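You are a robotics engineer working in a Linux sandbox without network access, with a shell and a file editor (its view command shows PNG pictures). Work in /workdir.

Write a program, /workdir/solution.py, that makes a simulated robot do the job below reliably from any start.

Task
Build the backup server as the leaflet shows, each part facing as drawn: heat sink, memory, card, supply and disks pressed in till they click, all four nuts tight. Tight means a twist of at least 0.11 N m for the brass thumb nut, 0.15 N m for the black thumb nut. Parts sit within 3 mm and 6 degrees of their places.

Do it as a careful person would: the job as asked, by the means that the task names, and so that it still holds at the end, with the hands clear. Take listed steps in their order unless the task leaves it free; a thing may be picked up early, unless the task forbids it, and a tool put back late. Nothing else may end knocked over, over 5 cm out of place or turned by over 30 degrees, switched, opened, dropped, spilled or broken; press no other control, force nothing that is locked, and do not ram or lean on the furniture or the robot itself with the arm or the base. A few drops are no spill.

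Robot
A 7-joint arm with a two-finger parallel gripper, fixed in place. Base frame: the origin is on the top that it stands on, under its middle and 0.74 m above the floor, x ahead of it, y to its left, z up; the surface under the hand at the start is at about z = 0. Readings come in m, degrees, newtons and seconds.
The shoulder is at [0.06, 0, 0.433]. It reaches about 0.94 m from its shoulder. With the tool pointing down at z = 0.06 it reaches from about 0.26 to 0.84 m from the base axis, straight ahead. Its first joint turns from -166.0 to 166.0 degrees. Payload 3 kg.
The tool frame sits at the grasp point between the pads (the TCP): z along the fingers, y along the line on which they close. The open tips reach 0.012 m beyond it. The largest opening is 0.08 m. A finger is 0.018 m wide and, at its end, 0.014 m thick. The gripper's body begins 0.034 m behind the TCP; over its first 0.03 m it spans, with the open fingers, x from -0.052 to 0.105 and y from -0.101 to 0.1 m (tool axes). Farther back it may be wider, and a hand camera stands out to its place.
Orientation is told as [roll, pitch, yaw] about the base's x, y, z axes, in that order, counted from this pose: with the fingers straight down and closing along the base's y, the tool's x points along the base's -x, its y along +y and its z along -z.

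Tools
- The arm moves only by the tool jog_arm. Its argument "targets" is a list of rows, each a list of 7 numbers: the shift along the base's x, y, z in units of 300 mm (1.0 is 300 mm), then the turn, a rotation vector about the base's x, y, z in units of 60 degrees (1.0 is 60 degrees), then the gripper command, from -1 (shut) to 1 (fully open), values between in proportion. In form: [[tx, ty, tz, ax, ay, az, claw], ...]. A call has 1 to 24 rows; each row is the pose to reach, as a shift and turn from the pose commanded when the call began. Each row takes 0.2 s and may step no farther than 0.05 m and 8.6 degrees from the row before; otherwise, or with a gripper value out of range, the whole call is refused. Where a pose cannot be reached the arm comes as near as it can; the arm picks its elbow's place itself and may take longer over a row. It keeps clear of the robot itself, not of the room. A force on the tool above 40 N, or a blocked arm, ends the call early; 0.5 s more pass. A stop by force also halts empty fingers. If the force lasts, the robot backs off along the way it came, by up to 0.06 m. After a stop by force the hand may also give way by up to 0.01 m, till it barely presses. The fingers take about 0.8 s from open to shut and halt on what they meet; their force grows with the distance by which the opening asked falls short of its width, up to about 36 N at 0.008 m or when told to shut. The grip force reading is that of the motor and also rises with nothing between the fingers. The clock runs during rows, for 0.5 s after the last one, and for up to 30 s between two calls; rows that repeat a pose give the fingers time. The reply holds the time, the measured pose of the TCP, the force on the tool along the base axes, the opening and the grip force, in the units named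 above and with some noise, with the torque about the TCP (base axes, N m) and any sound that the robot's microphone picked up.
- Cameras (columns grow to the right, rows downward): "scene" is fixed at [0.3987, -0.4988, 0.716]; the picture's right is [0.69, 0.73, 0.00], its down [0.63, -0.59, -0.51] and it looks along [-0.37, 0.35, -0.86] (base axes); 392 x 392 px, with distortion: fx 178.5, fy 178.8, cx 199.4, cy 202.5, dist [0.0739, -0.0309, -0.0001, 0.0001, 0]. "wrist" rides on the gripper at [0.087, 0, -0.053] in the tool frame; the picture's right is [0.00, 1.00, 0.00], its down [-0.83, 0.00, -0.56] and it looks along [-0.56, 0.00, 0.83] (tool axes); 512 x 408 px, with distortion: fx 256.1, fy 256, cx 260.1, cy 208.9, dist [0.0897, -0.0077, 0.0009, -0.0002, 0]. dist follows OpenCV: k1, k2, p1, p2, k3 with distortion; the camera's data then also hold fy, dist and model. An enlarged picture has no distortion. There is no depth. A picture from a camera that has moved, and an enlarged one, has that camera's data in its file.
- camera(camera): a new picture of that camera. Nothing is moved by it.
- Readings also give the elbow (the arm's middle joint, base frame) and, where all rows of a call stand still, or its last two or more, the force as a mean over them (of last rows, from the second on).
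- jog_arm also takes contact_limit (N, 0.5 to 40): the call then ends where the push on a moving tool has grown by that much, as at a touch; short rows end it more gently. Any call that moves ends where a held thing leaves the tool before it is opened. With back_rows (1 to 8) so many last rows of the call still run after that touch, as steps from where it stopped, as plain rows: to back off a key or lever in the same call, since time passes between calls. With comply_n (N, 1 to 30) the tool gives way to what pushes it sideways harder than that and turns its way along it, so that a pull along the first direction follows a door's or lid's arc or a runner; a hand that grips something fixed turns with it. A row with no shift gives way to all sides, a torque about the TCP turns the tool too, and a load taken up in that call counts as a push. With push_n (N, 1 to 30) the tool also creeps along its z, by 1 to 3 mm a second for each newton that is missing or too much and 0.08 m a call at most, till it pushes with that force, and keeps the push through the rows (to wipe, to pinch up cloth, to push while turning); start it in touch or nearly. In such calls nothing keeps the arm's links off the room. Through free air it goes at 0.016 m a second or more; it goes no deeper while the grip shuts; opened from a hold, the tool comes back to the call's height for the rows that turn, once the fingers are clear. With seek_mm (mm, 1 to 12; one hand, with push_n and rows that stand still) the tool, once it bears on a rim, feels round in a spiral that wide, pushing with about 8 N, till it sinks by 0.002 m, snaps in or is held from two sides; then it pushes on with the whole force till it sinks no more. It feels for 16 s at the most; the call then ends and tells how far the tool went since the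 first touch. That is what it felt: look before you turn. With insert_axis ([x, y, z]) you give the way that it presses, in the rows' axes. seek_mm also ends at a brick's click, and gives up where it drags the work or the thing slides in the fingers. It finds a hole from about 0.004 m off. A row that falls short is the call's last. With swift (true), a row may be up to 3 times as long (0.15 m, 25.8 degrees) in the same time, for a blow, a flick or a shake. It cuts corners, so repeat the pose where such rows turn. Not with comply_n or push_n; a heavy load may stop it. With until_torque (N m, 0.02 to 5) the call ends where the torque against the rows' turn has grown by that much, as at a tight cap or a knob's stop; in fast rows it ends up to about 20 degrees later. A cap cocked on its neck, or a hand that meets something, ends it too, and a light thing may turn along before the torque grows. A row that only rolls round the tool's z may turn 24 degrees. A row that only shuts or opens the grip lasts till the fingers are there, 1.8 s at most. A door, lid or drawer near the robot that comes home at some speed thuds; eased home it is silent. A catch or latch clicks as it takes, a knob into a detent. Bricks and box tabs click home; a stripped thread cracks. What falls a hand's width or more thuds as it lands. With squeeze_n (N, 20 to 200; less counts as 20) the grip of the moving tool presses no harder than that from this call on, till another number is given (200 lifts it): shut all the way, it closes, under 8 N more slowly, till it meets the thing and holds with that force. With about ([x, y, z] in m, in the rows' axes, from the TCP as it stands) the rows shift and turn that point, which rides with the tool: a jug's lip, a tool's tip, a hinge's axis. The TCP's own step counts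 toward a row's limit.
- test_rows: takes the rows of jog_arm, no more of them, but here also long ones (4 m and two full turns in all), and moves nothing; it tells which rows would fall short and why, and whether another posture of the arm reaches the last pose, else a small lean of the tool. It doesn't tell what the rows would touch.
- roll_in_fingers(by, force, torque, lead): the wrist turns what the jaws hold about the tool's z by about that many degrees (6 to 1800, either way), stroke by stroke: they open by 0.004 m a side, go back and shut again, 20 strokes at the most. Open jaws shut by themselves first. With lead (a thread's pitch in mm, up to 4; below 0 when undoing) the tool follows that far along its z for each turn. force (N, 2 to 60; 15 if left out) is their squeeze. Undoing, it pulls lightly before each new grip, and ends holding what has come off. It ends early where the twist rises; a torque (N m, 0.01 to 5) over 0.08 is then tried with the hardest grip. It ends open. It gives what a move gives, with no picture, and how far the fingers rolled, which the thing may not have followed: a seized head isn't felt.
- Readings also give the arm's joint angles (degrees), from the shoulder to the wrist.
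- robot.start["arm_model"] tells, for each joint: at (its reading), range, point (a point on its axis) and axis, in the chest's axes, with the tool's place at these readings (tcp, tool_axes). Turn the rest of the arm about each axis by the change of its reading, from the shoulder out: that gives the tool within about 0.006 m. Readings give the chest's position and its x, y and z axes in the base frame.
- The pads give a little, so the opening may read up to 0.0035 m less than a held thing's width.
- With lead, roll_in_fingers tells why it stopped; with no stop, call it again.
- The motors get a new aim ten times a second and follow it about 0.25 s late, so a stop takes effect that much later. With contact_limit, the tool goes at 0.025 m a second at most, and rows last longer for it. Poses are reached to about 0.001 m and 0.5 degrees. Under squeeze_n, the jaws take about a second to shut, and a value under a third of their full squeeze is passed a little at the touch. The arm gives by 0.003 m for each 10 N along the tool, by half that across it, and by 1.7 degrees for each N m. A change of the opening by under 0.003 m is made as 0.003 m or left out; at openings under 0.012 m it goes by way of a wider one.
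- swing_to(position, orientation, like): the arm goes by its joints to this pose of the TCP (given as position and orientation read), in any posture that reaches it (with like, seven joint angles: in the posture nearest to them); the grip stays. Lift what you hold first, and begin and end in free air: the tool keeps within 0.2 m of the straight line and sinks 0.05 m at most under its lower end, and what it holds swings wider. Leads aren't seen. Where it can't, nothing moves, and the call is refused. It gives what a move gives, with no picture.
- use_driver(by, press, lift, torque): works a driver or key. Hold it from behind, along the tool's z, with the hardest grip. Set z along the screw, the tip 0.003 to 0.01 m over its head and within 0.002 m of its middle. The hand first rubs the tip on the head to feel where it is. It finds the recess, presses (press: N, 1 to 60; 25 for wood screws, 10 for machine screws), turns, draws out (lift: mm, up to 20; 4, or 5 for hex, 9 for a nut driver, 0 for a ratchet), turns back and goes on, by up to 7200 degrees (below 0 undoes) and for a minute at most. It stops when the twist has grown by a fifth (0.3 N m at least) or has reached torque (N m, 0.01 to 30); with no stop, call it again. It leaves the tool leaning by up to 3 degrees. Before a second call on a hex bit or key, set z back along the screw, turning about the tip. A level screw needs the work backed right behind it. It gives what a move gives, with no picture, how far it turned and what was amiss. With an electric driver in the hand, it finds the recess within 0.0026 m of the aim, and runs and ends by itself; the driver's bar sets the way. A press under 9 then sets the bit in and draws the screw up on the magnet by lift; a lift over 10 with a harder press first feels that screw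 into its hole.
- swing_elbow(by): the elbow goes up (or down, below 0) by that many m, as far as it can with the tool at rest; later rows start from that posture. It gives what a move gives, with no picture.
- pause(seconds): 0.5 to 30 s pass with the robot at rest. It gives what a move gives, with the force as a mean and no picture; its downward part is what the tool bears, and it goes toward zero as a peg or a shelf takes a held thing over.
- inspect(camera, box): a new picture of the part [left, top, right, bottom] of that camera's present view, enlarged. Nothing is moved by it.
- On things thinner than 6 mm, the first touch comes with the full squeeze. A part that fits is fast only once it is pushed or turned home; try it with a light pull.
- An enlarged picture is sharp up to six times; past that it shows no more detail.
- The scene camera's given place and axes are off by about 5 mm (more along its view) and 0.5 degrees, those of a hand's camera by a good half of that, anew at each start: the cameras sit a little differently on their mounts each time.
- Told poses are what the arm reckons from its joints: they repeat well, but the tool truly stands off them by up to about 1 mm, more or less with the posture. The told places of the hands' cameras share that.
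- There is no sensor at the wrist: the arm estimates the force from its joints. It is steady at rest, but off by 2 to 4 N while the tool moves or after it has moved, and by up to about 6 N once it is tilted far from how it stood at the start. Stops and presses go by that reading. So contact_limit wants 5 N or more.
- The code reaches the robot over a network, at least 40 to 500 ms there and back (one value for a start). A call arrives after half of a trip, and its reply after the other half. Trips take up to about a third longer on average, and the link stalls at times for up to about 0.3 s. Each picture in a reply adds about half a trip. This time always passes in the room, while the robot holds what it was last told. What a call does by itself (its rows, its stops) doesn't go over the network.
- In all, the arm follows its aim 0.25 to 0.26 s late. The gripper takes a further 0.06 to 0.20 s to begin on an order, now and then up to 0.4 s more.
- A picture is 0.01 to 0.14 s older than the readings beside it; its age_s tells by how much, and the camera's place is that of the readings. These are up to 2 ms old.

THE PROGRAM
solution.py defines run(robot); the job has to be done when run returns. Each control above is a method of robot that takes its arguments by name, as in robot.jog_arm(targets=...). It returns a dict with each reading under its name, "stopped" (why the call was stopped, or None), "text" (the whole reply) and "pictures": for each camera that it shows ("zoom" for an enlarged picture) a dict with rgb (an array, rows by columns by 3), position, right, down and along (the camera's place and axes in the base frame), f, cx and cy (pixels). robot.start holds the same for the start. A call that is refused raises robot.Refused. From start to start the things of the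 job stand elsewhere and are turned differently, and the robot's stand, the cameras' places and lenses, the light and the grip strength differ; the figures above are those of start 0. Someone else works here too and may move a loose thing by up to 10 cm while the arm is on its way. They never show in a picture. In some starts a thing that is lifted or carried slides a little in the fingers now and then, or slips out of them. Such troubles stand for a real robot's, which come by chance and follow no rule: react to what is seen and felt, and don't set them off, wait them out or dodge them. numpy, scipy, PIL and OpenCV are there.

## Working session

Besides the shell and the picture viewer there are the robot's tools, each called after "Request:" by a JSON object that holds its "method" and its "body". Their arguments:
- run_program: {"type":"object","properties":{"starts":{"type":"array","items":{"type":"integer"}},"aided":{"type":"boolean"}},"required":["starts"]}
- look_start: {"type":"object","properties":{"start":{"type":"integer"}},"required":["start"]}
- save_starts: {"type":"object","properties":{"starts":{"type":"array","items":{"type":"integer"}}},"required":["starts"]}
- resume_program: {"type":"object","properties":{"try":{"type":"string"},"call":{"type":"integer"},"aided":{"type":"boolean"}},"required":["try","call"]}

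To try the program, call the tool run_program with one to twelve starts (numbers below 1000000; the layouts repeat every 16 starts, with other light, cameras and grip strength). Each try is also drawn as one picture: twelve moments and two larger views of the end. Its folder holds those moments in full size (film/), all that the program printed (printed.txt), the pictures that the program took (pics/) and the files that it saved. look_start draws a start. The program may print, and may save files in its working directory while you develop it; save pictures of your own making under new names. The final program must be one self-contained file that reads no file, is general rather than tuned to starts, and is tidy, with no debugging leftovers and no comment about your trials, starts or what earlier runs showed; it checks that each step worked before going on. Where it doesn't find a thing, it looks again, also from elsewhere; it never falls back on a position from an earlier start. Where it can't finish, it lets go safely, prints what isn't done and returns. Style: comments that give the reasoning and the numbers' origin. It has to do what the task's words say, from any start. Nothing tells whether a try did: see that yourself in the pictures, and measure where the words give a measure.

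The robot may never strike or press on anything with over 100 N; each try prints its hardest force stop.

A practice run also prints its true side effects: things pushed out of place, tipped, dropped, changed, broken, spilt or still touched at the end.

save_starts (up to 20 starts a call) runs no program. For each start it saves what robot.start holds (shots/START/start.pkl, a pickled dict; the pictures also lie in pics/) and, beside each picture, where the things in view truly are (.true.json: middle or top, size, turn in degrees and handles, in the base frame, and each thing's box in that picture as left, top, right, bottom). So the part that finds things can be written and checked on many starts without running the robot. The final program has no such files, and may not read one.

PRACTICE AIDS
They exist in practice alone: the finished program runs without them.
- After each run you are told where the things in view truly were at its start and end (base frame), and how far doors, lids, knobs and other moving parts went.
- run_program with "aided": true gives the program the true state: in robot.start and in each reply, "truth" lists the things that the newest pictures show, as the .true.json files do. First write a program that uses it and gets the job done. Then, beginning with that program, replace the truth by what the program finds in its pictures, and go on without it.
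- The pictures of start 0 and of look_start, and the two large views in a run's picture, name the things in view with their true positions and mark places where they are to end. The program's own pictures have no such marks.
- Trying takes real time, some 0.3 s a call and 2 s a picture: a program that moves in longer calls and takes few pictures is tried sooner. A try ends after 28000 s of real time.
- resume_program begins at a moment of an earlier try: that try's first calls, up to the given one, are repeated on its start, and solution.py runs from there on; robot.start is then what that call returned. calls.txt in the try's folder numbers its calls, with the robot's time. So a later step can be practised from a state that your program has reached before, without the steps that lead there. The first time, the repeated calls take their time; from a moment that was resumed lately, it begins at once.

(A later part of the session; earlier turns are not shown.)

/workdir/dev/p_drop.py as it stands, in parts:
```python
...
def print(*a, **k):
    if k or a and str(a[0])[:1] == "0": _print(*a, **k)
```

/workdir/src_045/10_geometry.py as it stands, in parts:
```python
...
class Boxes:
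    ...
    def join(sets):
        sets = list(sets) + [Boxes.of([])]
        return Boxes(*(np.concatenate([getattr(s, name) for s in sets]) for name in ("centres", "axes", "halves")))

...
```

```bash
cd /workdir && tail -330 runs/045_start109/calls.txt | awk '{printf "%s:%s:%s ", $1,$2,$4} END{print ""}'; echo; wc -l runs/045_start*/calls.txt
```

```text
1469:2651.2:jog_arm 1470:2654.8:jog_arm 1471:2657.1:jog_arm 1472:2660.6:jog_arm 1473:2664.2:jog_arm 1474:2668.3:jog_arm 1475:2670.6:jog_arm 1476:2674.2:jog_arm 1477:2678.5:jog_arm 1478:2682.5:jog_arm 1479:2685.4:jog_arm 1480:2689.5:jog_arm 1481:2694.2:jog_arm 1482:2695.5:jog_arm 1483:2697.6:jog_arm 1484:2699.4:jog_arm 1485:2700.7:jog_arm 1486:2700.8:inspect 1487:2701.2:inspect 1488:2703.4:jog_arm 1489:2705.1:jog_arm 1490:2709.7:jog_arm 1491:2714.3:jog_arm 1492:2719.1:jog_arm 1493:2723.1:jog_arm 1494:2727.4:jog_arm 1495:2730.2:jog_arm 1496:2734.1:jog_arm 1497:2736.8:jog_arm 1498:2740.6:jog_arm 1499:2744.4:jog_arm 1500:2748.9:jog_arm 1501:2751.9:jog_arm 1502:2756.1:jog_arm 1503:2760.2:jog_arm 1504:2764.5:jog_arm 1505:2768.2:jog_arm 1506:2772.9:jog_arm 1507:2775.4:jog_arm 1508:2779.5:jog_arm 1509:2782.4:jog_arm 1510:2786.3:jog_arm 1511:2788.1:jog_arm 1512:2791.1:jog_arm 1513:2794.7:jog_arm 1514:2798.9:jog_arm 1515:2802.7:jog_arm 1516:2807.4:jog_arm 1517:2809.6:jog_arm 1518:2813.2:jog_arm 1519:2817.6:jog_arm 1520:2822.1:jog_arm 1521:2826.6:jog_arm 1522:2827.8:jog_arm 1523:2829.4:jog_arm 1524:2831.1:jog_arm 1525:2832.3:jog_arm 1526:2832.4:inspect 1527:2832.8:inspect 1528:2835.0:jog_arm 1529:2836.6:jog_arm 1530:2841.2:jog_arm 1531:2844.5:jog_arm 1532:2848.4:jog_arm 1533:2852.0:jog_arm 1534:2856.5:jog_arm 1535:2859.1:jog_arm 1536:2863.2:jog_arm 1537:2867.0:jog_arm 1538:2871.1:jog_arm 1539:2873.2:jog_arm 1540:2877.0:jog_arm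 1541:2878.6:jog_arm 1542:2881.4:jog_arm 1543:2883.9:jog_arm 1544:2887.8:jog_arm 1545:2888.7:jog_arm 1546:2890.8:jog_arm 1547:2891.7:jog_arm 1548:2894.1:jog_arm 1549:2898.5:jog_arm 1550:2902.8:jog_arm 1551:2903.8:jog_arm 1552:2906.4:jog_arm 1553:2907.4:jog_arm 1554:2908.6:jog_arm 1555:2911.8:jog_arm 1556:2913.7:jog_arm 1557:2914.9:jog_arm 1558:2915.1:inspect 1559:2915.6:inspect 1560:2946.7:jog_arm 1561:2947.2:test_rows 1562:2952.1:jog_arm 1563:2952.3:test_rows 1564:2953.7:jog_arm 1565:2953.8:inspect 1566:2956.7:jog_arm 1567:2958.7:jog_arm 1568:2960.0:jog_arm 1569:2962.0:jog_arm 1570:2962.2:inspect 1571:2965.4:test_rows 1572:2967.3:jog_arm 1573:2972.6:swing_to 1574:2974.0:swing_to 1575:2976.3:swing_to 1576:2978.0:swing_to 1577:2979.4:swing_to 1578:2981.1:swing_to 1579:2983.5:swing_to 1580:2984.8:swing_to 1581:2984.9:test_rows 1582:2985.9:jog_arm 1583:2989.3:jog_arm 1584:2989.5:inspect 1585:2990.8:jog_arm 1586:2992.4:jog_arm 1587:2993.7:jog_arm 1588:2995.3:jog_arm 1589:2996.5:jog_arm 1590:2997.1:test_rows 1591:2998.5:jog_arm 1592:3029.7:jog_arm 1593:3030.2:test_rows 1594:3034.6:jog_arm 1595:3034.7:test_rows 1596:3036.2:jog_arm 1597:3036.3:inspect 1598:3038.8:jog_arm 1599:3040.7:jog_arm 1600:3042.1:jog_arm 1601:3044.1:jog_arm 1602:3044.2:inspect 1603:3047.7:test_rows 1604:3049.4:jog_arm 1605:3050.0:test_rows 1606:3054.7:jog_arm 1607:3055.9:swing_to 1608:3056.1:test_rows 1609:3057.1:jog_arm 1610:3060.5:jog_arm 1611:3060.7:inspect 1612:3062.0:jog_arm 1613:3063.7:jog_arm 1614:3064.8:jog_arm 1615:3066.6:jog_arm 1616:3067.9:jog_arm 1617:3068.4:test_rows 1618:3070.0:jog_arm 1619:3097.2:jog_arm 1620:3097.8:test_rows 1621:3102.3:jog_arm 1622:3102.4:test_rows 1623:3103.8:jog_arm 1624:3104.0:inspect 1625:3106.5:jog_arm 1626:3108.5:jog_arm 1627:3109.8:jog_arm 1628:3111.8:jog_arm 1629:3112.4:test_rows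 1630:3113.8:jog_arm 1631:3114.5:test_rows 1632:3118.9:jog_arm 1633:3119.0:test_rows 1634:3120.1:jog_arm 1635:3123.3:jog_arm 1636:3123.4:inspect 1637:3124.8:jog_arm 1638:3126.7:jog_arm 1639:3127.9:jog_arm 1640:3129.8:jog_arm 1641:3131.0:jog_arm 1642:3131.6:test_rows 1643:3133.0:jog_arm 1644:3137.8:jog_arm 1645:3138.2:test_rows 1646:3141.1:jog_arm 1647:3141.2:test_rows 1648:3142.5:jog_arm 1649:3142.8:inspect 1650:3145.2:jog_arm 1651:3147.1:jog_arm 1652:3148.3:jog_arm 1653:3150.2:jog_arm 1654:3150.7:test_rows 1655:3152.0:jog_arm 1656:3152.5:test_rows 1657:3156.3:jog_arm 1658:3156.4:test_rows 1659:3157.4:jog_arm 1660:3159.2:jog_arm 1661:3159.3:inspect 1662:3159.7:inspect 1663:3161.3:jog_arm 1664:3163.3:jog_arm 1665:3164.5:jog_arm 1666:3166.3:jog_arm 1667:3167.8:jog_arm 1668:3168.0:inspect 1669:3177.2:jog_arm 1670:3177.7:test_rows 1671:3180.6:jog_arm 1672:3182.2:swing_to 1673:3183.8:swing_to 1674:3185.3:swing_to 1675:3186.8:swing_to 1676:3188.5:swing_to 1677:3190.1:swing_to 1678:3191.0:swing_to 1679:3191.2:test_rows 1680:3192.4:jog_arm 1681:3192.5:inspect 1682:3193.0:inspect 1683:3195.2:jog_arm 1684:3196.8:jog_arm 1685:3201.8:jog_arm 1686:3203.2:jog_arm 1687:3205.2:jog_arm 1688:3207.4:jog_arm 1689:3209.0:jog_arm 1690:3210.2:jog_arm 1691:3220.4:jog_arm 1692:3220.9:test_rows 1693:3223.8:jog_arm 1694:3225.4:swing_to 1695:3226.9:swing_to 1696:3228.6:swing_to 1697:3230.1:swing_to 1698:3231.7:swing_to 1699:3231.8:test_rows 1700:3233.0:jog_arm 1701:3233.1:inspect 1702:3233.6:inspect 1703:3235.8:jog_arm 1704:3237.4:jog_arm 1705:3242.6:jog_arm 1706:3247.4:jog_arm 1707:3252.5:jog_arm 1708:3257.7:jog_arm 1709:3262.7:jog_arm 1710:3266.3:jog_arm 1711:3271.4:jog_arm 1712:3275.0:jog_arm 1713:3280.2:jog_arm 1714:3284.2:jog_arm 1715:3289.6:jog_arm 1716:3294.1:jog_arm 1717:3299.3:jog_arm 1718:3303.5:jog_arm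 1719:3307.9:jog_arm 1720:3312.7:jog_arm 1721:3317.8:jog_arm 1722:3321.4:jog_arm 1723:3326.7:jog_arm 1724:3331.2:jog_arm 1725:3336.2:jog_arm 1726:3340.6:jog_arm 1727:3345.9:jog_arm 1728:3349.6:jog_arm 1729:3354.6:jog_arm 1730:3358.2:jog_arm 1731:3363.3:jog_arm 1732:3367.3:jog_arm 1733:3372.8:jog_arm 1734:3376.4:jog_arm 1735:3381.6:jog_arm 1736:3385.9:jog_arm 1737:3387.2:jog_arm 1738:3389.7:jog_arm 1739:3391.3:jog_arm 1740:3392.6:jog_arm 1741:3392.7:inspect 1742:3393.1:inspect 1743:3395.4:jog_arm 1744:3397.0:jog_arm 1745:3402.1:jog_arm 1746:3406.5:jog_arm 1747:3412.0:jog_arm 1748:3415.6:jog_arm 1749:3420.7:jog_arm 1750:3423.7:jog_arm 1751:3427.1:jog_arm 1752:3428.6:jog_arm 1753:3431.4:jog_arm 1754:3432.8:jog_arm 1755:3435.4:jog_arm 1756:3436.9:jog_arm 1757:3440.0:jog_arm 1758:3441.5:jog_arm 1759:3444.1:jog_arm 1760:3449.3:jog_arm 1761:3454.4:jog_arm 1762:3456.1:jog_arm 1763:3458.7:jog_arm 1764:3460.3:jog_arm 1765:3461.7:jog_arm 1766:3463.6:jog_arm 1767:3465.4:jog_arm 1768:3466.7:jog_arm 1769:3466.8:inspect 1770:3467.2:inspect 1771:3467.6:test_rows 1772:3470.4:jog_arm 1773:3470.6:test_rows 1774:3470.7:inspect 1775:3471.1:inspect 1776:3471.7:inspect 1777:3472.2:inspect 1778:3472.7:inspect 1779:3473.3:inspect 1780:3473.8:inspect 1781:3474.4:inspect 1782:3474.9:inspect 1783:3475.4:inspect 1784:3475.8:inspect 1785:3476.3:inspect 1786:3476.9:test_rows 1787:3479.8:jog_arm 1788:3479.9:test_rows 1789:3480.0:inspect 1790:3480.6:inspect 1791:3481.2:inspect 1792:3481.7:inspect 1793:3482.2:inspect 1794:3482.4:inspect 1795:3483.1:inspect 1796:3483.6:inspect 1797:3484.1:inspect 1798:3484.7:inspect 

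  1798 runs/045_start109/calls.txt
  1655 runs/045_start110/calls.txt
  1438 runs/045_start116/calls.txt
  1468 runs/045_start119/calls.txt
  1685 runs/045_start121/calls.txt
  1332 runs/045_start123/calls.txt
  1616 runs/045_start125/calls.txt
  1298 runs/045_start139/calls.txt
  1255 runs/045_start96/calls.txt
  1384 runs/045_start97/calls.txt
  1573 runs/045_start98/calls.txt
  1281 runs/045_start99/calls.txt
 17783 total
```

```bash
cd /workdir && python3 - <<'E'
import sys
for r in ('121',):
    L=[l.split() for l in open(f'runs/045_start{r}/calls.txt')]
    t=0; out=[]
    for l in L:
        d=float(l[1])-t; t=float(l[1])
        n=int(l[0]); k={'jog_arm':'','inspect':'I','test_rows':'T','swing_to':'S'}.get(l[3],l[3])
        out.append((f'\n[{n}]' if n%50==0 else '')+(k if k else f'{d:.1f}'))
    print(' '.join(out))
E
grep -h -c "passed its limit" runs/04[012]_*/trace.txt | tr '\n' ' '; grep -n "passed its limit" runs/04[012]_*/trace.txt runs/04[34]_*/printed.txt | cut -c1-260; nproc; free -g
```

```text
2.3 T 1.5 T 4.5 T I T 4.6 T I T 4.5 T I T 4.5 T I T 4.5 T I T T T T T T S S S S S T I I I I I I I I I I I I I I 
[50]I I I T 3.6 T I I I I T 5.5 1.3 T I I I I I I I I I I I T 3.0 T I I I I I T T T 1.5 T 5.7 2.2 T 1.3 I 8.8 2.1 1.3 2.1 T 1.6 T 
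[100]4.4 S S T 1.2 2.7 I I 1.5 3.2 1.5 1.9 1.3 I T 1.3 T T T T T T T T T T T 1.1 T 5.5 1.9 S S S S S S S T 1.5 I T 1.5 T T T T T T T 
[150]1.1 T 2.9 T 1.5 I 2.3 1.9 1.3 2.1 T T T T T T T T T T T T T T T T T T 1.1 T T T T T T T T T T T T T T T T 5.3 T 1.3 T 2.9 
[200]T 1.3 2.5 I I 1.8 2.1 1.7 1.7 1.3 I T 1.3 T T T T 5.8 T T T T T T S S S S S S S S T 1.3 I I 2.3 1.1 1.7 2.8 2.5 4.3 3.3 4.3 2.5 4.5 2.6 4.3 3.7 3.8 
[250]2.5 4.1 2.9 3.5 4.5 3.8 2.5 4.0 2.5 3.9 2.5 3.9 2.5 3.9 2.4 4.0 3.1 4.1 2.7 4.5 2.7 1.3 1.5 1.9 1.3 I I 2.3 1.7 2.9 2.5 4.2 2.5 4.3 2.5 4.1 2.5 3.9 2.5 3.9 2.5 4.1 2.7 4.5 2.1 3.0 2.7 4.5 2.7 4.0 
[300]2.7 4.1 2.7 4.0 2.7 4.1 2.7 3.9 2.5 4.1 3.5 1.3 1.9 1.9 1.3 I I 2.3 1.1 1.7 3.2 2.5 4.1 2.7 4.0 2.7 4.5 3.1 4.2 2.7 4.6 2.7 4.1 2.7 4.3 3.5 4.2 2.7 4.0 2.7 4.6 2.7 4.2 3.9 4.0 2.7 4.1 2.7 4.1 2.8 
[350]4.1 2.7 1.7 1.9 1.8 1.3 I I 2.2 1.7 2.9 2.5 4.2 2.7 4.1 2.7 4.4 2.7 4.1 2.8 4.3 3.1 4.4 2.7 4.5 2.6 4.2 3.1 4.2 2.8 3.5 2.7 4.1 2.7 4.0 3.1 4.3 2.7 4.3 3.1 3.5 2.7 1.3 1.9 1.6 1.3 I I 2.2 1.8 
[400]2.9 2.7 4.5 2.7 4.1 2.7 4.1 2.9 4.0 2.7 4.5 4.2 4.3 3.1 4.3 1.3 2.4 2.8 4.5 1.6 2.5 2.9 4.3 1.5 2.8 1.8 2.6 1.7 2.9 1.8 1.4 1.3 1.8 1.3 I I T 1.5 31.1 T 4.5 T 1.5 I 3.2 2.1 1.3 2.1 T 1.9 
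[450]T 2.9 T 1.1 3.5 I 1.4 1.9 1.5 1.7 1.3 T 1.6 19.2 T 5.3 S S S S S S S S S S S S S S T 1.7 I 2.5 2.1 1.3 2.1 T 1.8 T T T T T T S S S S S 
[500]S S S S T 1.1 3.5 I 1.5 1.7 1.5 1.7 1.2 T 1.7 T T T T 1.1 T 2.9 T 1.2 I 2.4 2.1 1.5 2.1 T 1.5 T 5.7 T 1.1 2.7 I I 1.5 1.1 2.1 1.5 1.9 1.3 I T 1.5 T T T 
[550]T T T T T T T T T T T 1.1 T 2.8 S S S S S S S S S S S T 1.3 I I 2.3 1.7 5.2 5.7 5.5 6.5 5.7 3.7 5.6 3.7 5.8 4.1 5.5 4.1 5.2 4.1 5.6 3.7 5.1 5.0 5.6 
[600]3.7 5.3 3.7 5.3 4.5 5.3 3.6 5.2 3.7 5.3 4.1 5.3 3.7 1.3 2.5 1.7 1.2 I I 2.3 1.7 5.0 4.5 5.7 6.5 5.1 2.0 3.1 2.3 3.0 1.1 2.2 1.1 2.4 1.2 2.3 1.0 2.5 1.1 2.3 1.1 1.3 2.5 1.7 1.2 I I T 1.3 T 
[650]T T T 1.3 T T T T T T S S S S S S S T 2.3 I 4.5 2.0 1.5 2.1 T 1.5 T T T T T T S S S S S T 1.3 2.7 I I 1.9 2.8 1.3 1.7 1.3 I I I 
[700]T 1.5 T T T T T 1.2 T 3.7 S S S S S T 1.4 I 4.5 1.9 1.5 2.1 T 1.7 T T T T T T S S S S S S S S T 1.3 2.5 I I 1.6 1.1 2.0 1.9 1.9 1.9 1.1 
[750]1.9 1.2 I T 1.3 2.5 T 3.0 T 1.5 I 3.5 1.1 1.0 1.9 1.8 2.2 T 1.7 T 2.9 T 1.1 3.0 I I 1.8 1.1 1.1 1.7 1.9 1.9 1.9 1.7 1.1 1.7 1.3 I 2.7 T 2.9 T 1.3 I 3.8 1.1 1.1 1.1 1.9 1.8 
[800]2.1 T 1.7 T 2.9 T 1.1 3.1 I I 1.9 1.1 1.1 1.1 1.7 1.9 1.9 1.9 2.1 1.1 1.9 1.3 I T T 1.8 T 2.9 T 1.3 I 4.0 1.1 1.3 1.1 1.8 1.3 2.2 T 1.7 T 2.9 T 1.1 3.1 I I 1.9 1.2 1.1 
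[850]1.1 1.4 1.9 1.8 1.2 1.5 1.1 1.8 1.4 I T 1.5 2.7 T 6.3 T 1.3 I 5.3 1.9 1.8 2.1 T 1.6 T 5.5 0.9 T 1.1 3.1 I I 1.5 3.1 1.9 1.9 1.9 1.7 1.0 1.7 1.3 I 15.2 T T T T T T S 
[900]S S S S S S S S T 1.3 I 3.3 1.9 1.8 2.1 T 1.7 S S S S S S S S S T 1.0 3.3 I 1.5 2.0 1.3 1.9 1.2 3.1 T 4.5 S S S S S S S T 1.3 I 2.5 2.1 
[950]1.4 2.2 T 1.7 T T T T T T S S S S S T 1.1 2.8 I I 1.6 1.1 1.2 1.1 1.0 1.1 4.0 1.5 1.9 1.3 I T 1.3 2.4 T T T T T T S S S S S S S T 1.5 I 
[1000]3.2 1.9 1.5 2.1 T 1.7 T 5.8 3.2 S S S S S S S S T 1.1 2.5 I I 1.6 1.1 3.9 1.3 1.9 1.3 I T 1.6 2.7 T T T T T T S S S S S T 1.3 I 5.2 1.0 2.1 1.6 
[1050]1.9 T 1.7 T T T T T T S S S S S S S S T 1.1 1.6 I I 1.7 4.0 1.4 3.8 1.1 1.9 1.5 I T 1.3 T T T T T T S S S S S S T I I 3.5 T 3.1 
[1100]T 1.2 I 5.0 1.9 1.8 1.9 T 1.7 T T T T T T S S S S S S S T 1.1 1.8 I I 1.8 4.1 1.9 1.9 2.2 1.0 1.9 1.4 I T 1.3 2.5 T T T T T T S S S S S 
[1150]T 1.3 I 4.9 1.9 1.8 1.9 T 1.7 T T T T T T S S S S S S S T 1.1 1.6 I I 1.7 4.0 1.9 1.9 2.0 1.0 1.9 1.3 I T 1.2 2.5 T 2.9 S S S S S S S S T 
[1200]1.3 I 5.0 2.1 1.8 2.1 T 1.6 T 5.3 T 1.1 1.7 I I 1.8 4.1 1.9 2.4 1.1 1.6 1.3 I T 1.3 2.7 T 5.5 2.9 S S S T 1.4 I 5.3 2.1 2.0 2.1 T 1.7 T T T T T T S S S 
[1250]S S S S S S S T 1.1 4.1 I I 1.7 4.1 1.8 2.2 1.0 1.8 1.3 I T 1.3 2.8 T T T T T T S S S S S S S S T 1.3 I 5.0 1.1 1.1 1.9 1.3 1.8 T 1.6 T 3.3 
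[1300]S S S S S S S S T 1.1 4.5 I I 1.8 4.3 1.9 2.5 1.1 1.9 1.8 I T 1.3 T 3.7 T 1.5 I 4.3 1.1 1.9 1.5 2.1 T 1.7 T T T T T T S S S S S S S S S 
[1350]S S T 1.1 1.7 I I 1.8 3.8 1.3 1.8 1.2 I 9.4 T T T T T T S S S S S S S T 1.5 I 3.0 2.1 1.5 2.1 T 1.9 T T T T T T S S S S S S T 1.1 
[1400]1.7 I I 1.4 2.2 1.3 1.9 1.3 I T T T T T T 17.0 T T T T T T S S S S T 1.3 I I 2.3 1.6 5.1 4.4 4.7 3.4 3.7 6.1 5.6 4.8 5.1 4.2 4.9 3.7 4.9 5.0 5.3 5.4 4.9 1.9 
[1450]3.3 4.0 4.6 3.5 4.4 2.3 3.3 3.1 4.1 2.7 3.9 4.9 5.7 3.8 1.7 2.5 1.7 1.5 I I 2.3 1.7 5.3 4.7 4.9 3.7 4.1 4.2 4.7 3.1 3.9 4.7 4.8 3.6 4.5 4.3 4.7 2.9 3.6 6.2 5.1 5.7 5.5 2.2 4.2 4.5 4.1 2.2 3.1 0.9 
[1500]2.2 1.0 2.3 1.0 1.3 4.3 1.9 1.2 I I 2.2 1.8 5.1 1.1 2.4 1.0 1.3 4.1 1.8 1.3 I I 3.7 T T T 4.8 T 1.3 I 2.8 1.1 1.1 1.2 1.1 1.1 2.1 1.5 2.1 T 1.7 T 4.9 T 1.1 1.7 I I 1.7 2.1 
[1550]1.3 1.9 1.3 I 8.3 T 2.9 T 1.3 I I 2.3 1.1 1.2 1.6 4.1 4.7 4.5 3.8 4.7 3.0 4.5 2.9 5.0 2.9 4.7 2.9 4.5 2.9 5.0 2.9 4.7 2.9 4.7 2.9 4.8 2.8 4.6 2.9 4.7 2.9 4.5 3.3 4.2 3.7 4.3 2.9 1.2 2.1 1.9 
[1600]1.3 I I 2.3 1.1 1.0 1.2 1.0 1.1 1.7 4.2 4.9 5.1 2.9 4.7 2.9 4.7 2.9 5.4 3.7 4.7 3.7 4.9 2.9 4.1 2.9 4.9 2.9 4.7 2.9 3.8 1.7 3.2 1.1 2.4 1.1 2.3 1.0 2.2 1.1 2.3 1.0 1.7 2.4 1.9 1.3 I I 2.2 1.8 
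[1650]4.0 1.1 1.3 2.3 1.7 1.2 I I T 4.5 T I I I I I I I I I I I I T 2.9 T I I I I I I I I I I
1 0 0 0 1 0 4 0 0 1 17 0 0 0 0 0 1 0 0 0 0 0 0 0 1 0 1 0 0 4 1 1 0 1 0 1 runs/040_start33/trace.txt:977:977 jog_arm 2 {} t 1753.8 [ 327.5 -112.1  122. ] [-0.1, 0.2, 3.1] F [0.0, 1.9, 0.0] T [-0.2, 0.01, 0.09] w 0.021 0.1 q [ 79  63 -68 163 102  58 -85] | mean force: [-0.86, 2.51, 2.71] / roll: [200.0, -130.0] / stops so far: 1, the
runs/040_start38/trace.txt:577:576 jog_arm 6 {'push_n': 28, 'insert_axis': [0, 0, -1]} t 1119.2 [275.1 190.9  60. ] [-0.6, 0.5, -3.5] F [-2.8, -1.4, 1.6] T [-0.07, -0.29, 0.27] w 0.0131 42.0 q [ 72  33 -12 150 110   7 -44] | mean force: [-3.7, -1.45, 13.87] / 
runs/040_start40/trace.txt:847:844 jog_arm 2 {} t 1621.1 [397.8 104.2  35.4] [-7.3, -24.3, 34.7] F [2.5, -1.8, 2.4] T [0.06, 0.11, 0.06] w 0.0 28.5 q [  61   43  -29  145  162   28 -152] | mean force: [1.71, -2.63, 10.12] / roll: [270.0, -130.0] / stops so far
runs/040_start40/trace.txt:918:915 jog_arm 2 {} t 1740.7 [381.  105.6  26.1] [-5.4, 19.7, 65.6] F [1.4, 1.1, -1.4] T [0.07, 0.01, 0.11] w 0.0 29.0 q [ 80  52 -34 144  64  19 -78] | mean force: [-0.04, 1.04, 9.83] / roll: [200.0, -220.0] / stops so far: 2, the 
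runs/040_start40/trace.txt:1091:1088 jog_arm 17 {'push_n': 7} t 2023.1 [626.4 115.5  24.6] [0.0, 0.2, -0.4] F [0.3, -0.5, -0.6] T [0.15, 0.07, 0.04] w 0.0 0.0 q [ 12  50   0 112   1  18  11] | roll: [140.0, -260.0] / stops so far: 3, the hardest at 67 N / stop
runs/040_start40/trace.txt:1477:1474 jog_arm 7 {'contact_limit': 14} t 2730.6 [699.9 229.1  19.4] [-3.7, -6.0, 11.4] F [0.0, -0.5, 2.1] T [0.11, -0.1, 0.21] w 0.0 28.7 q [  6  63  14  88 -37  28  33] | roll: [130.0, -250.0] / stops so far: 4, the hardest at 67
runs/040_start43/trace.txt:733:733 jog_arm 2 {} t 1406.2 [ 345.3 -274.3  102.5] [-0.1, 0.1, -0.1] F [1.7, 2.5, 3.1] T [0.05, 0.1, 0.0] w 0.07 35.6 q [-44  24   0 153   0   3 -43] | mean force: [0.52, 1.59, 5.01] / roll: [210.0, -220.0] / stops so far: 1, the h
runs/040_start45/trace.txt:197:197 jog_arm 4 {'until_torque': 0.27} t 312.7 [183.8 130.8  44.5] [0.0, 23.8, -14.6] F [0.0, 1.7, -2.5] T [0.23, 0.22, -0.04] w 0.0169 28.0 q [  2  42  36 162  79  -6 -30] | roll: [0.0, -20.0] / stops so far: 1, the hardest at 50 
runs/040_start45/trace.txt:205:205 jog_arm 4 {'until_torque': 0.27} t 334.5 [182.7 130.3  45.3] [0.1, 23.9, -14.0] F [-1.9, -1.2, -2.0] T [0.02, 0.37, -0.12] w 0.0169 27.5 q [  2  42  36 162  78  -6 -29] | roll: [0.0, -20.0] / stops so far: 2, the hardest at 5
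runs/040_start45/trace.txt:229:229 jog_arm 4 {'until_torque': 0.27} t 387.1 [187.3 130.3  43.7] [0.1, 23.6, -14.6] F [1.0, -1.0, -3.3] T [0.03, 0.16, -0.05] w 0.0169 27.9 q [  2  41  35 162  78  -5 -29] | roll: [10.0, -20.0] / stops so far: 3, the hardest at 5
runs/040_start45/trace.txt:235:235 jog_arm 4 {'until_torque': 0.27} t 403.0 [187.2 130.4  44.1] [0.2, 23.6, -12.7] F [0.0, -0.6, -2.3] T [0.15, 0.24, -0.1] w 0.0169 28.2 q [  5  40  34 162  76  -4 -28] | roll: [10.0, -20.0] / stops so far: 4, the hardest at 59
runs/040_start45/trace.txt:237:237 jog_arm 4 {'until_torque': 0.27} t 408.1 [186.7 131.1  44.5] [0.4, 23.5, -14.0] F [-1.1, -0.8, 0.7] T [0.08, 0.34, 0.07] w 0.0169 27.9 q [  1  42  36 162  77  -6 -29] | roll: [10.0, -20.0] / stops so far: 5, the hardest at 59
runs/040_start45/trace.txt:241:241 jog_arm 4 {'until_torque': 0.27} t 419.8 [186.5 129.9  44.4] [0.2, 23.9, -14.6] F [-1.8, 0.4, -1.0] T [0.06, 0.33, -0.02] w 0.0169 27.6 q [  2  41  35 162  77  -4 -28] | roll: [10.0, -20.0] / stops so far: 6, the hardest at 5
runs/040_start45/trace.txt:265:265 jog_arm 4 {'until_torque': 0.27} t 471.6 [190.7 129.8  43.2] [0.0, 23.6, -15.4] F [-0.2, 0.0, -0.3] T [0.02, 0.5, 0.17] w 0.0169 28.4 q [  1  41  35 163  71  -6 -23] | roll: [10.0, -30.0] / stops so far: 7, the hardest at 59 
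runs/040_start45/trace.txt:267:267 jog_arm 4 {'until_torque': 0.27} t 477.3 [190.5 129.6  43.4] [0.3, 23.8, -15.3] F [-0.9, -1.0, -0.7] T [0.02, 0.12, 0.04] w 0.0171 27.6 q [  0  41  36 163  70  -6 -22] | roll: [10.0, -30.0] / stops so far: 8, the hardest at 5
runs/040_start45/trace.txt:269:269 jog_arm 4 {'until_torque': 0.27} t 483.6 [190.3 129.1  43.3] [0.4, 23.7, -15.0] F [-0.2, -0.7, -0.3] T [-0.1, 0.42, 0.04] w 0.0169 28.0 q [ -1  42  36 164  68  -6 -21] | roll: [10.0, -30.0] / stops so far: 9, the hardest at 5
runs/040_start45/trace.txt:271:271 jog_arm 4 {'until_torque': 0.27} t 488.3 [191.5 129.9  42.6] [0.3, 23.5, -15.0] F [-1.2, -1.4, -1.1] T [0.08, 0.22, -0.01] w 0.0169 27.9 q [ -1  42  36 164  67  -7 -20] | roll: [10.0, -30.0] / stops so far: 10, the hardest at
runs/040_start45/trace.txt:273:273 jog_arm 4 {'until_torque': 0.27} t 493.9 [190.5 129.3  43.3] [0.1, 24.2, -15.1] F [-0.7, -0.1, 0.5] T [-0.01, 0.17, -0.02] w 0.0169 28.3 q [  0  41  35 164  66  -5 -18] | roll: [10.0, -30.0] / stops so far: 11, the hardest at
runs/040_start45/trace.txt:275:275 jog_arm 4 {'until_torque': 0.27} t 499.7 [191.4 129.7  43. ] [0.2, 23.8, -7.0] F [-0.6, -1.9, -1.2] T [-0.03, 0.15, 0.0] w 0.0169 27.3 q [ 10  38  29 164  60  -1 -17] | roll: [20.0, -20.0] / stops so far: 12, the hardest at 6
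runs/040_start45/trace.txt:277:277 jog_arm 4 {'until_torque': 0.27} t 504.7 [190.  129.6  42.9] [0.1, 23.7, -11.4] F [1.5, 0.0, -2.8] T [0.11, 0.36, 0.03] w 0.0175 27.6 q [  4  40  33 165  62  -4 -17] | roll: [10.0, -20.0] / stops so far: 13, the hardest at 63
runs/040_start45/trace.txt:280:280 jog_arm 8 {} t 510.6 [190.4 129.3  42.6] [0.2, 23.6, -15.2] F [-0.2, 0.4, -0.3] T [-0.08, 0.27, -0.02] w 0.0274 0.1 q [ -2  42  36 165  62  -7 -15] | roll: [10.0, -30.0] / stops so far: 14, the hardest at 79 N / stopped in ro
runs/040_start45/trace.txt:289:289 jog_arm 4 {'until_torque': 0.27} t 530.7 [191.5 129.5  42.1] [0.2, 23.8, -9.2] F [-0.7, -1.2, -0.3] T [-0.13, 0.28, -0.04] w 0.0169 27.3 q [  8  38  30 164  64  -2 -20] | roll: [20.0, -20.0] / stops so far: 15, the hardest at
runs/040_start45/trace.txt:310:310 jog_arm 4 {'until_torque': 0.27} t 573.7 [193.6 130.2  41.6] [0.2, 23.6, -3.1] F [1.1, -1.9, 0.1] T [-0.1, 0.54, 0.16] w 0.0169 27.4 q [ 14  37  26 164  58   0 -17] | roll: [30.0, -40.0] / stops so far: 16, the hardest at 79 
runs/040_start45/trace.txt:328:328 jog_arm 4 {'until_torque': 0.27} t 619.8 [193.5 129.   41.1] [0.1, 23.4, -15.8] F [-0.4, 0.3, 0.3] T [-0.03, 0.18, -0.03] w 0.0169 27.5 q [ -2  42  35 165  60  -7 -13] | roll: [10.0, -30.0] / stops so far: 17, the hardest at 
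runs/041_start53/trace.txt:878:878 jog_arm 6 {'push_n': 28, 'insert_axis': [0, 0, -1]} t 1963.4 [284.5  93.4  64.1] [0.0, -22.2, 176.1] F [3.4, -1.2, 0.3] T [0.06, 0.03, 0.22] w 0.0132 32.9 q [ -42   39   36  158  -62   27 -119] | mean force: [2.87, -1.34, 17.
runs/042_start65/trace.txt:944:944 jog_arm 6 {'push_n': 20, 'insert_axis': [0, 0, -1]} t 1776.1 [ 393.3 -149.9  122.4] [0.3, 0.1, 3.1] F [-1.6, 2.6, 1.5] T [-0.18, -0.3, -0.01] w 0.03 40.2 q [ 70  74 -71 151  99  68 -84] | mean force: [-0.5, 0.82, 12.81] / rol
runs/042_start68/trace.txt:183:183 jog_arm 15 {'until_torque': 0.27} t 326.1 [196.  146.3  44.3] [-0.1, -19.7, 158.1] F [-2.9, 0.5, -0.1] T [0.02, -0.18, 0.08] w 0.0168 33.1 q [  -8   47   42  166   56  -18 -183] | roll: [0.0, -60.0] / stops so far: 1, the har
runs/042_start71/trace.txt:627:627 jog_arm 2 {} t 1291.7 [ 82.2 408.2  32.1] [0.3, -6.6, 25.5] F [1.6, 0.1, 6.0] T [0.09, 0.22, -0.3] w 0.0 30.7 q [100  40  -6 146  15  -9  55] | mean force: [0.51, -1.73, 4.26] / roll: [120.0, -340.0] / stops so far: 1, the ha
runs/042_start71/trace.txt:1740:1740 jog_arm 6 {'push_n': 28, 'insert_axis': [0, 0, -1]} t 3231.7 [225.6 149.2  59.8] [-0.1, 0.7, 179.0] F [2.1, -2.1, 1.2] T [0.36, 0.41, -0.46] w 0.0133 40.1 q [  21   32    7  153 -146    7   -6] | mean force: [-1.15, -2.97, 
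runs/042_start71/trace.txt:1928:1927 jog_arm 6 {'push_n': 12, 'insert_axis': [0, 0, -1]} t 3487.8 [211.1 -86.8 102.6] [0.1, -7.2, 179.1] F [1.2, -7.0, 25.5] T [1.1, -0.19, -1.57] w 0.0699 40.1 q [ -8  24   1 162 132  -2  43] | roll: [80.0, -20.0] / stops so fa
runs/042_start71/trace.txt:3068:3067 jog_arm 19 {'until_torque': 0.31} t 4969.0 [201.4 -57.8 147.9] [0.5, 43.7, -26.1] F [0.0, -3.0, 2.5] T [0.2, -0.09, -0.4] w 0.0 31.1 q [-12   8 -11 168   5  48  -2] | roll: [120.0, -210.0] / stops so far: 4, the hardest at 
runs/042_start72/trace.txt:775:775 jog_arm 16 {'contact_limit': 7} t 1633.2 [305.9 -75.8  54.1] [0.1, 23.5, 46.0] F [0.5, -1.4, 3.4] T [0.08, 0.04, -0.15] w 0.0497 35.4 q [-36  31  15 155 -82  30  15] | roll: [100.0, -220.0] / stops so far: 1, the hardest at 4
runs/042_start73/trace.txt:1537:1536 jog_arm 2 {} t 2763.2 [159.5 364.6  30.1] [0.1, -0.1, 0.6] F [-1.3, -0.6, 1.5] T [0.02, -0.02, 0.07] w 0.041 2.1 q [ 75  39   6 148  32  -8  47] | mean force: [-1.93, -0.93, 2.49] / roll: [110.0, -350.0] / stops so far: 1, 
runs/042_start75/trace.txt:875:875 jog_arm 6 {'push_n': 20, 'insert_axis': [0, 0, -1]} t 1435.8 [ 348.5 -174.1  122.7] [0.1, 0.3, -1.7] F [-0.2, 4.0, -3.0] T [-0.73, 0.0, 0.15] w 0.03 36.2 q [-117  -64  111  155   97   58  -87] | mean force: [-0.27, 3.35, 14.4
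runs/042_start78/trace.txt:1549:1549 jog_arm 16 {'until_torque': 0.31} t 3170.9 [187.4 -68.9 148.2] [0.3, 43.6, -82.4] F [-1.8, -1.0, -1.3] T [0.45, 0.09, -0.04] w 0.0 27.7 q [-143  -28  109  170   62   66  -18] | roll: [10.0, -120.0] / stops so far: 1, the ha
2
               total        used        free      shared  buff/cache   available
Mem:               3           0           3           0           0           3
Swap:              0           0           0
```

```bash
cd /workdir && cat dev/full.py; cat dev/mk.sh; ls dev; ls runs | sed 's/_.*//' | uniq -c | tr '\n' ' '; for d in runs/03[5-9]_* runs/04*; do echo $d $(stat -c %y $d/calls.txt | cut -c6-16) $(wc -l < $d/calls.txt); done | awk '{print}' | head -40
```

```text
STOP = 99
_run, _do, _steps = run, Builder.do, leaflet_steps()
leaflet_steps = lambda: _steps
def _do_saved(self, step):
    i = _steps.index(step)
    if step.done: return
    if i >= STOP: raise Trouble("STOP")
    if i == 0 and not STATE: checkpoint(self.scene, "s", self)
    if STATE and self.bench is None and STATE.get("bench"): self.bench = Pose(*STATE["bench"])
    LOG("STEP", i, step.kind.name); _do(self, step); checkpoint(self.scene, str(i), self)
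Builder.do = _do_saved
def run(robot):
    global Scene
    robot = Counted(robot)
    if STATE:
        scene = restore(robot, STATE); survey = scene.survey
        for step, i in zip(_steps, STATE.get("steps") or []): step.thing, step.done = scene.things[i], True
        scene.set_up = lambda: None
        scene.survey = lambda *a: setattr(scene, "survey", survey)
        Scene = lambda arm: scene
    _run(robot)
#!/bin/bash
# usage: mk.sh program.py [run folder] [checkpoint] ; builds a development solution.py
cd /workdir; cat src/*.py dev/debug.py > solution.py
if [ -n "$2" ]; then echo "STATE = $(cat runs/$2/cp_$3.txt)" >> solution.py; grep -o "'calls': [0-9]*" runs/$2/cp_$3.txt; else echo "STATE = None" >> solution.py; fi
cat $1 >> solution.py; (cd /tmp; python3 /workdir/solution.py) && echo built
b_bnut.py
b_board.py
b_board2.py
b_ch.py
b_ch2.py
b_ch3.py
b_hold.py
b_parts.py
base.py
bundle.py
carry.py
cases.py
cases_038.txt
colstat.py
debug.py
ends.py
explore.py
full.py
geo.py
kin.py
l.sh
lib.py
lint.py
mk.sh
mk_cases.py
mont.py
ortho.py
p1.py
p2.py
p3.py
p_drop.py
p_mixed.py
p_survey.py
p_thin.py
p_tight.py
pics.py
probe.py
probe2.py
show.py
slides.py
st.sh
strokes.py
sub.py
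survey_world.py
swing_cases.pkl
swings.py
t_cal.py
t_cases.py
t_close.py
t_diag.py
t_end.py
t_fallen.py
t_fetch.py
t_find.py
t_leaf.py
t_load.py
t_load2.py
t_mast.py
t_pace.py
t_plan.py
t_refind.py
t_rough.py
t_search.py
t_shift.py
t_shove.py
t_show.py
t_slid.py
t_smoke.py
t_survey.py
t_swing.py
t_swing_plot.py
t_thin.py
t_tight.py
t_turn.py
tidy.py
tr.sh
where.py
      1 002       1 003       1 004       1 005       1 006       1 007       1 008       1 009       1 010       1 011       1 012       1 013       4 014       3 015       2 016       1 017       1 018       1 019       1 020       1 021       1 022       1 023       1 024       1 025       2 026       2 027       1 028       1 029       1 030       1 031       1 032       8 033       8 034       1 035       8 036       4 037       8 038      12 039      12 040      12 041      12 042      12 043      12 044      12 045 runs/035_start9 01-01 00:00 2521
runs/036_start0 01-01 00:00 1185
runs/036_start1 01-01 00:00 1255
runs/036_start13 01-01 00:00 1804
runs/036_start2 01-01 00:00 3376
runs/036_start4 01-01 00:00 1136
runs/036_start7 01-01 00:00 886
runs/036_start8 01-01 00:00 1457
runs/036_start9 01-01 00:00 1369
runs/037_start0 01-01 00:00 160
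runs/037_start1 01-01 00:00 523
runs/037_start2 01-01 00:00 101
runs/037_start7 01-01 00:00 690
runs/038_start10 01-01 00:00 789
runs/038_start11 01-01 00:00 2308
runs/038_start12 01-01 00:00 1388
runs/038_start14 01-01 00:00 1578
runs/038_start15 01-01 00:00 838
runs/038_start3 01-01 00:00 1325
runs/038_start5 01-01 00:00 1643
runs/038_start6 01-01 00:00 1923
runs/039_start18 01-01 00:00 1924
runs/039_start19 01-01 00:00 1463
runs/039_start20 01-01 00:00 1571
runs/039_start21 01-01 00:00 1613
runs/039_start22 01-01 00:00 1371
runs/039_start23 01-01 00:00 2857
runs/039_start25 01-01 00:00 4342
runs/039_start26 01-01 00:00 1323
runs/039_start27 01-01 00:00 3563
runs/039_start28 01-01 00:00 1369
runs/039_start30 01-01 00:00 1774
runs/039_start31 01-01 00:00 1364
runs/040_start33 01-01 00:00 1265
runs/040_start34 01-01 00:00 1376
runs/040_start36 01-01 00:00 2112
runs/040_start37 01-01 00:00 1447
runs/040_start38 01-01 00:00 1408
runs/040_start39 01-01 00:00 1472
runs/040_start40 01-01 00:00 1533
```

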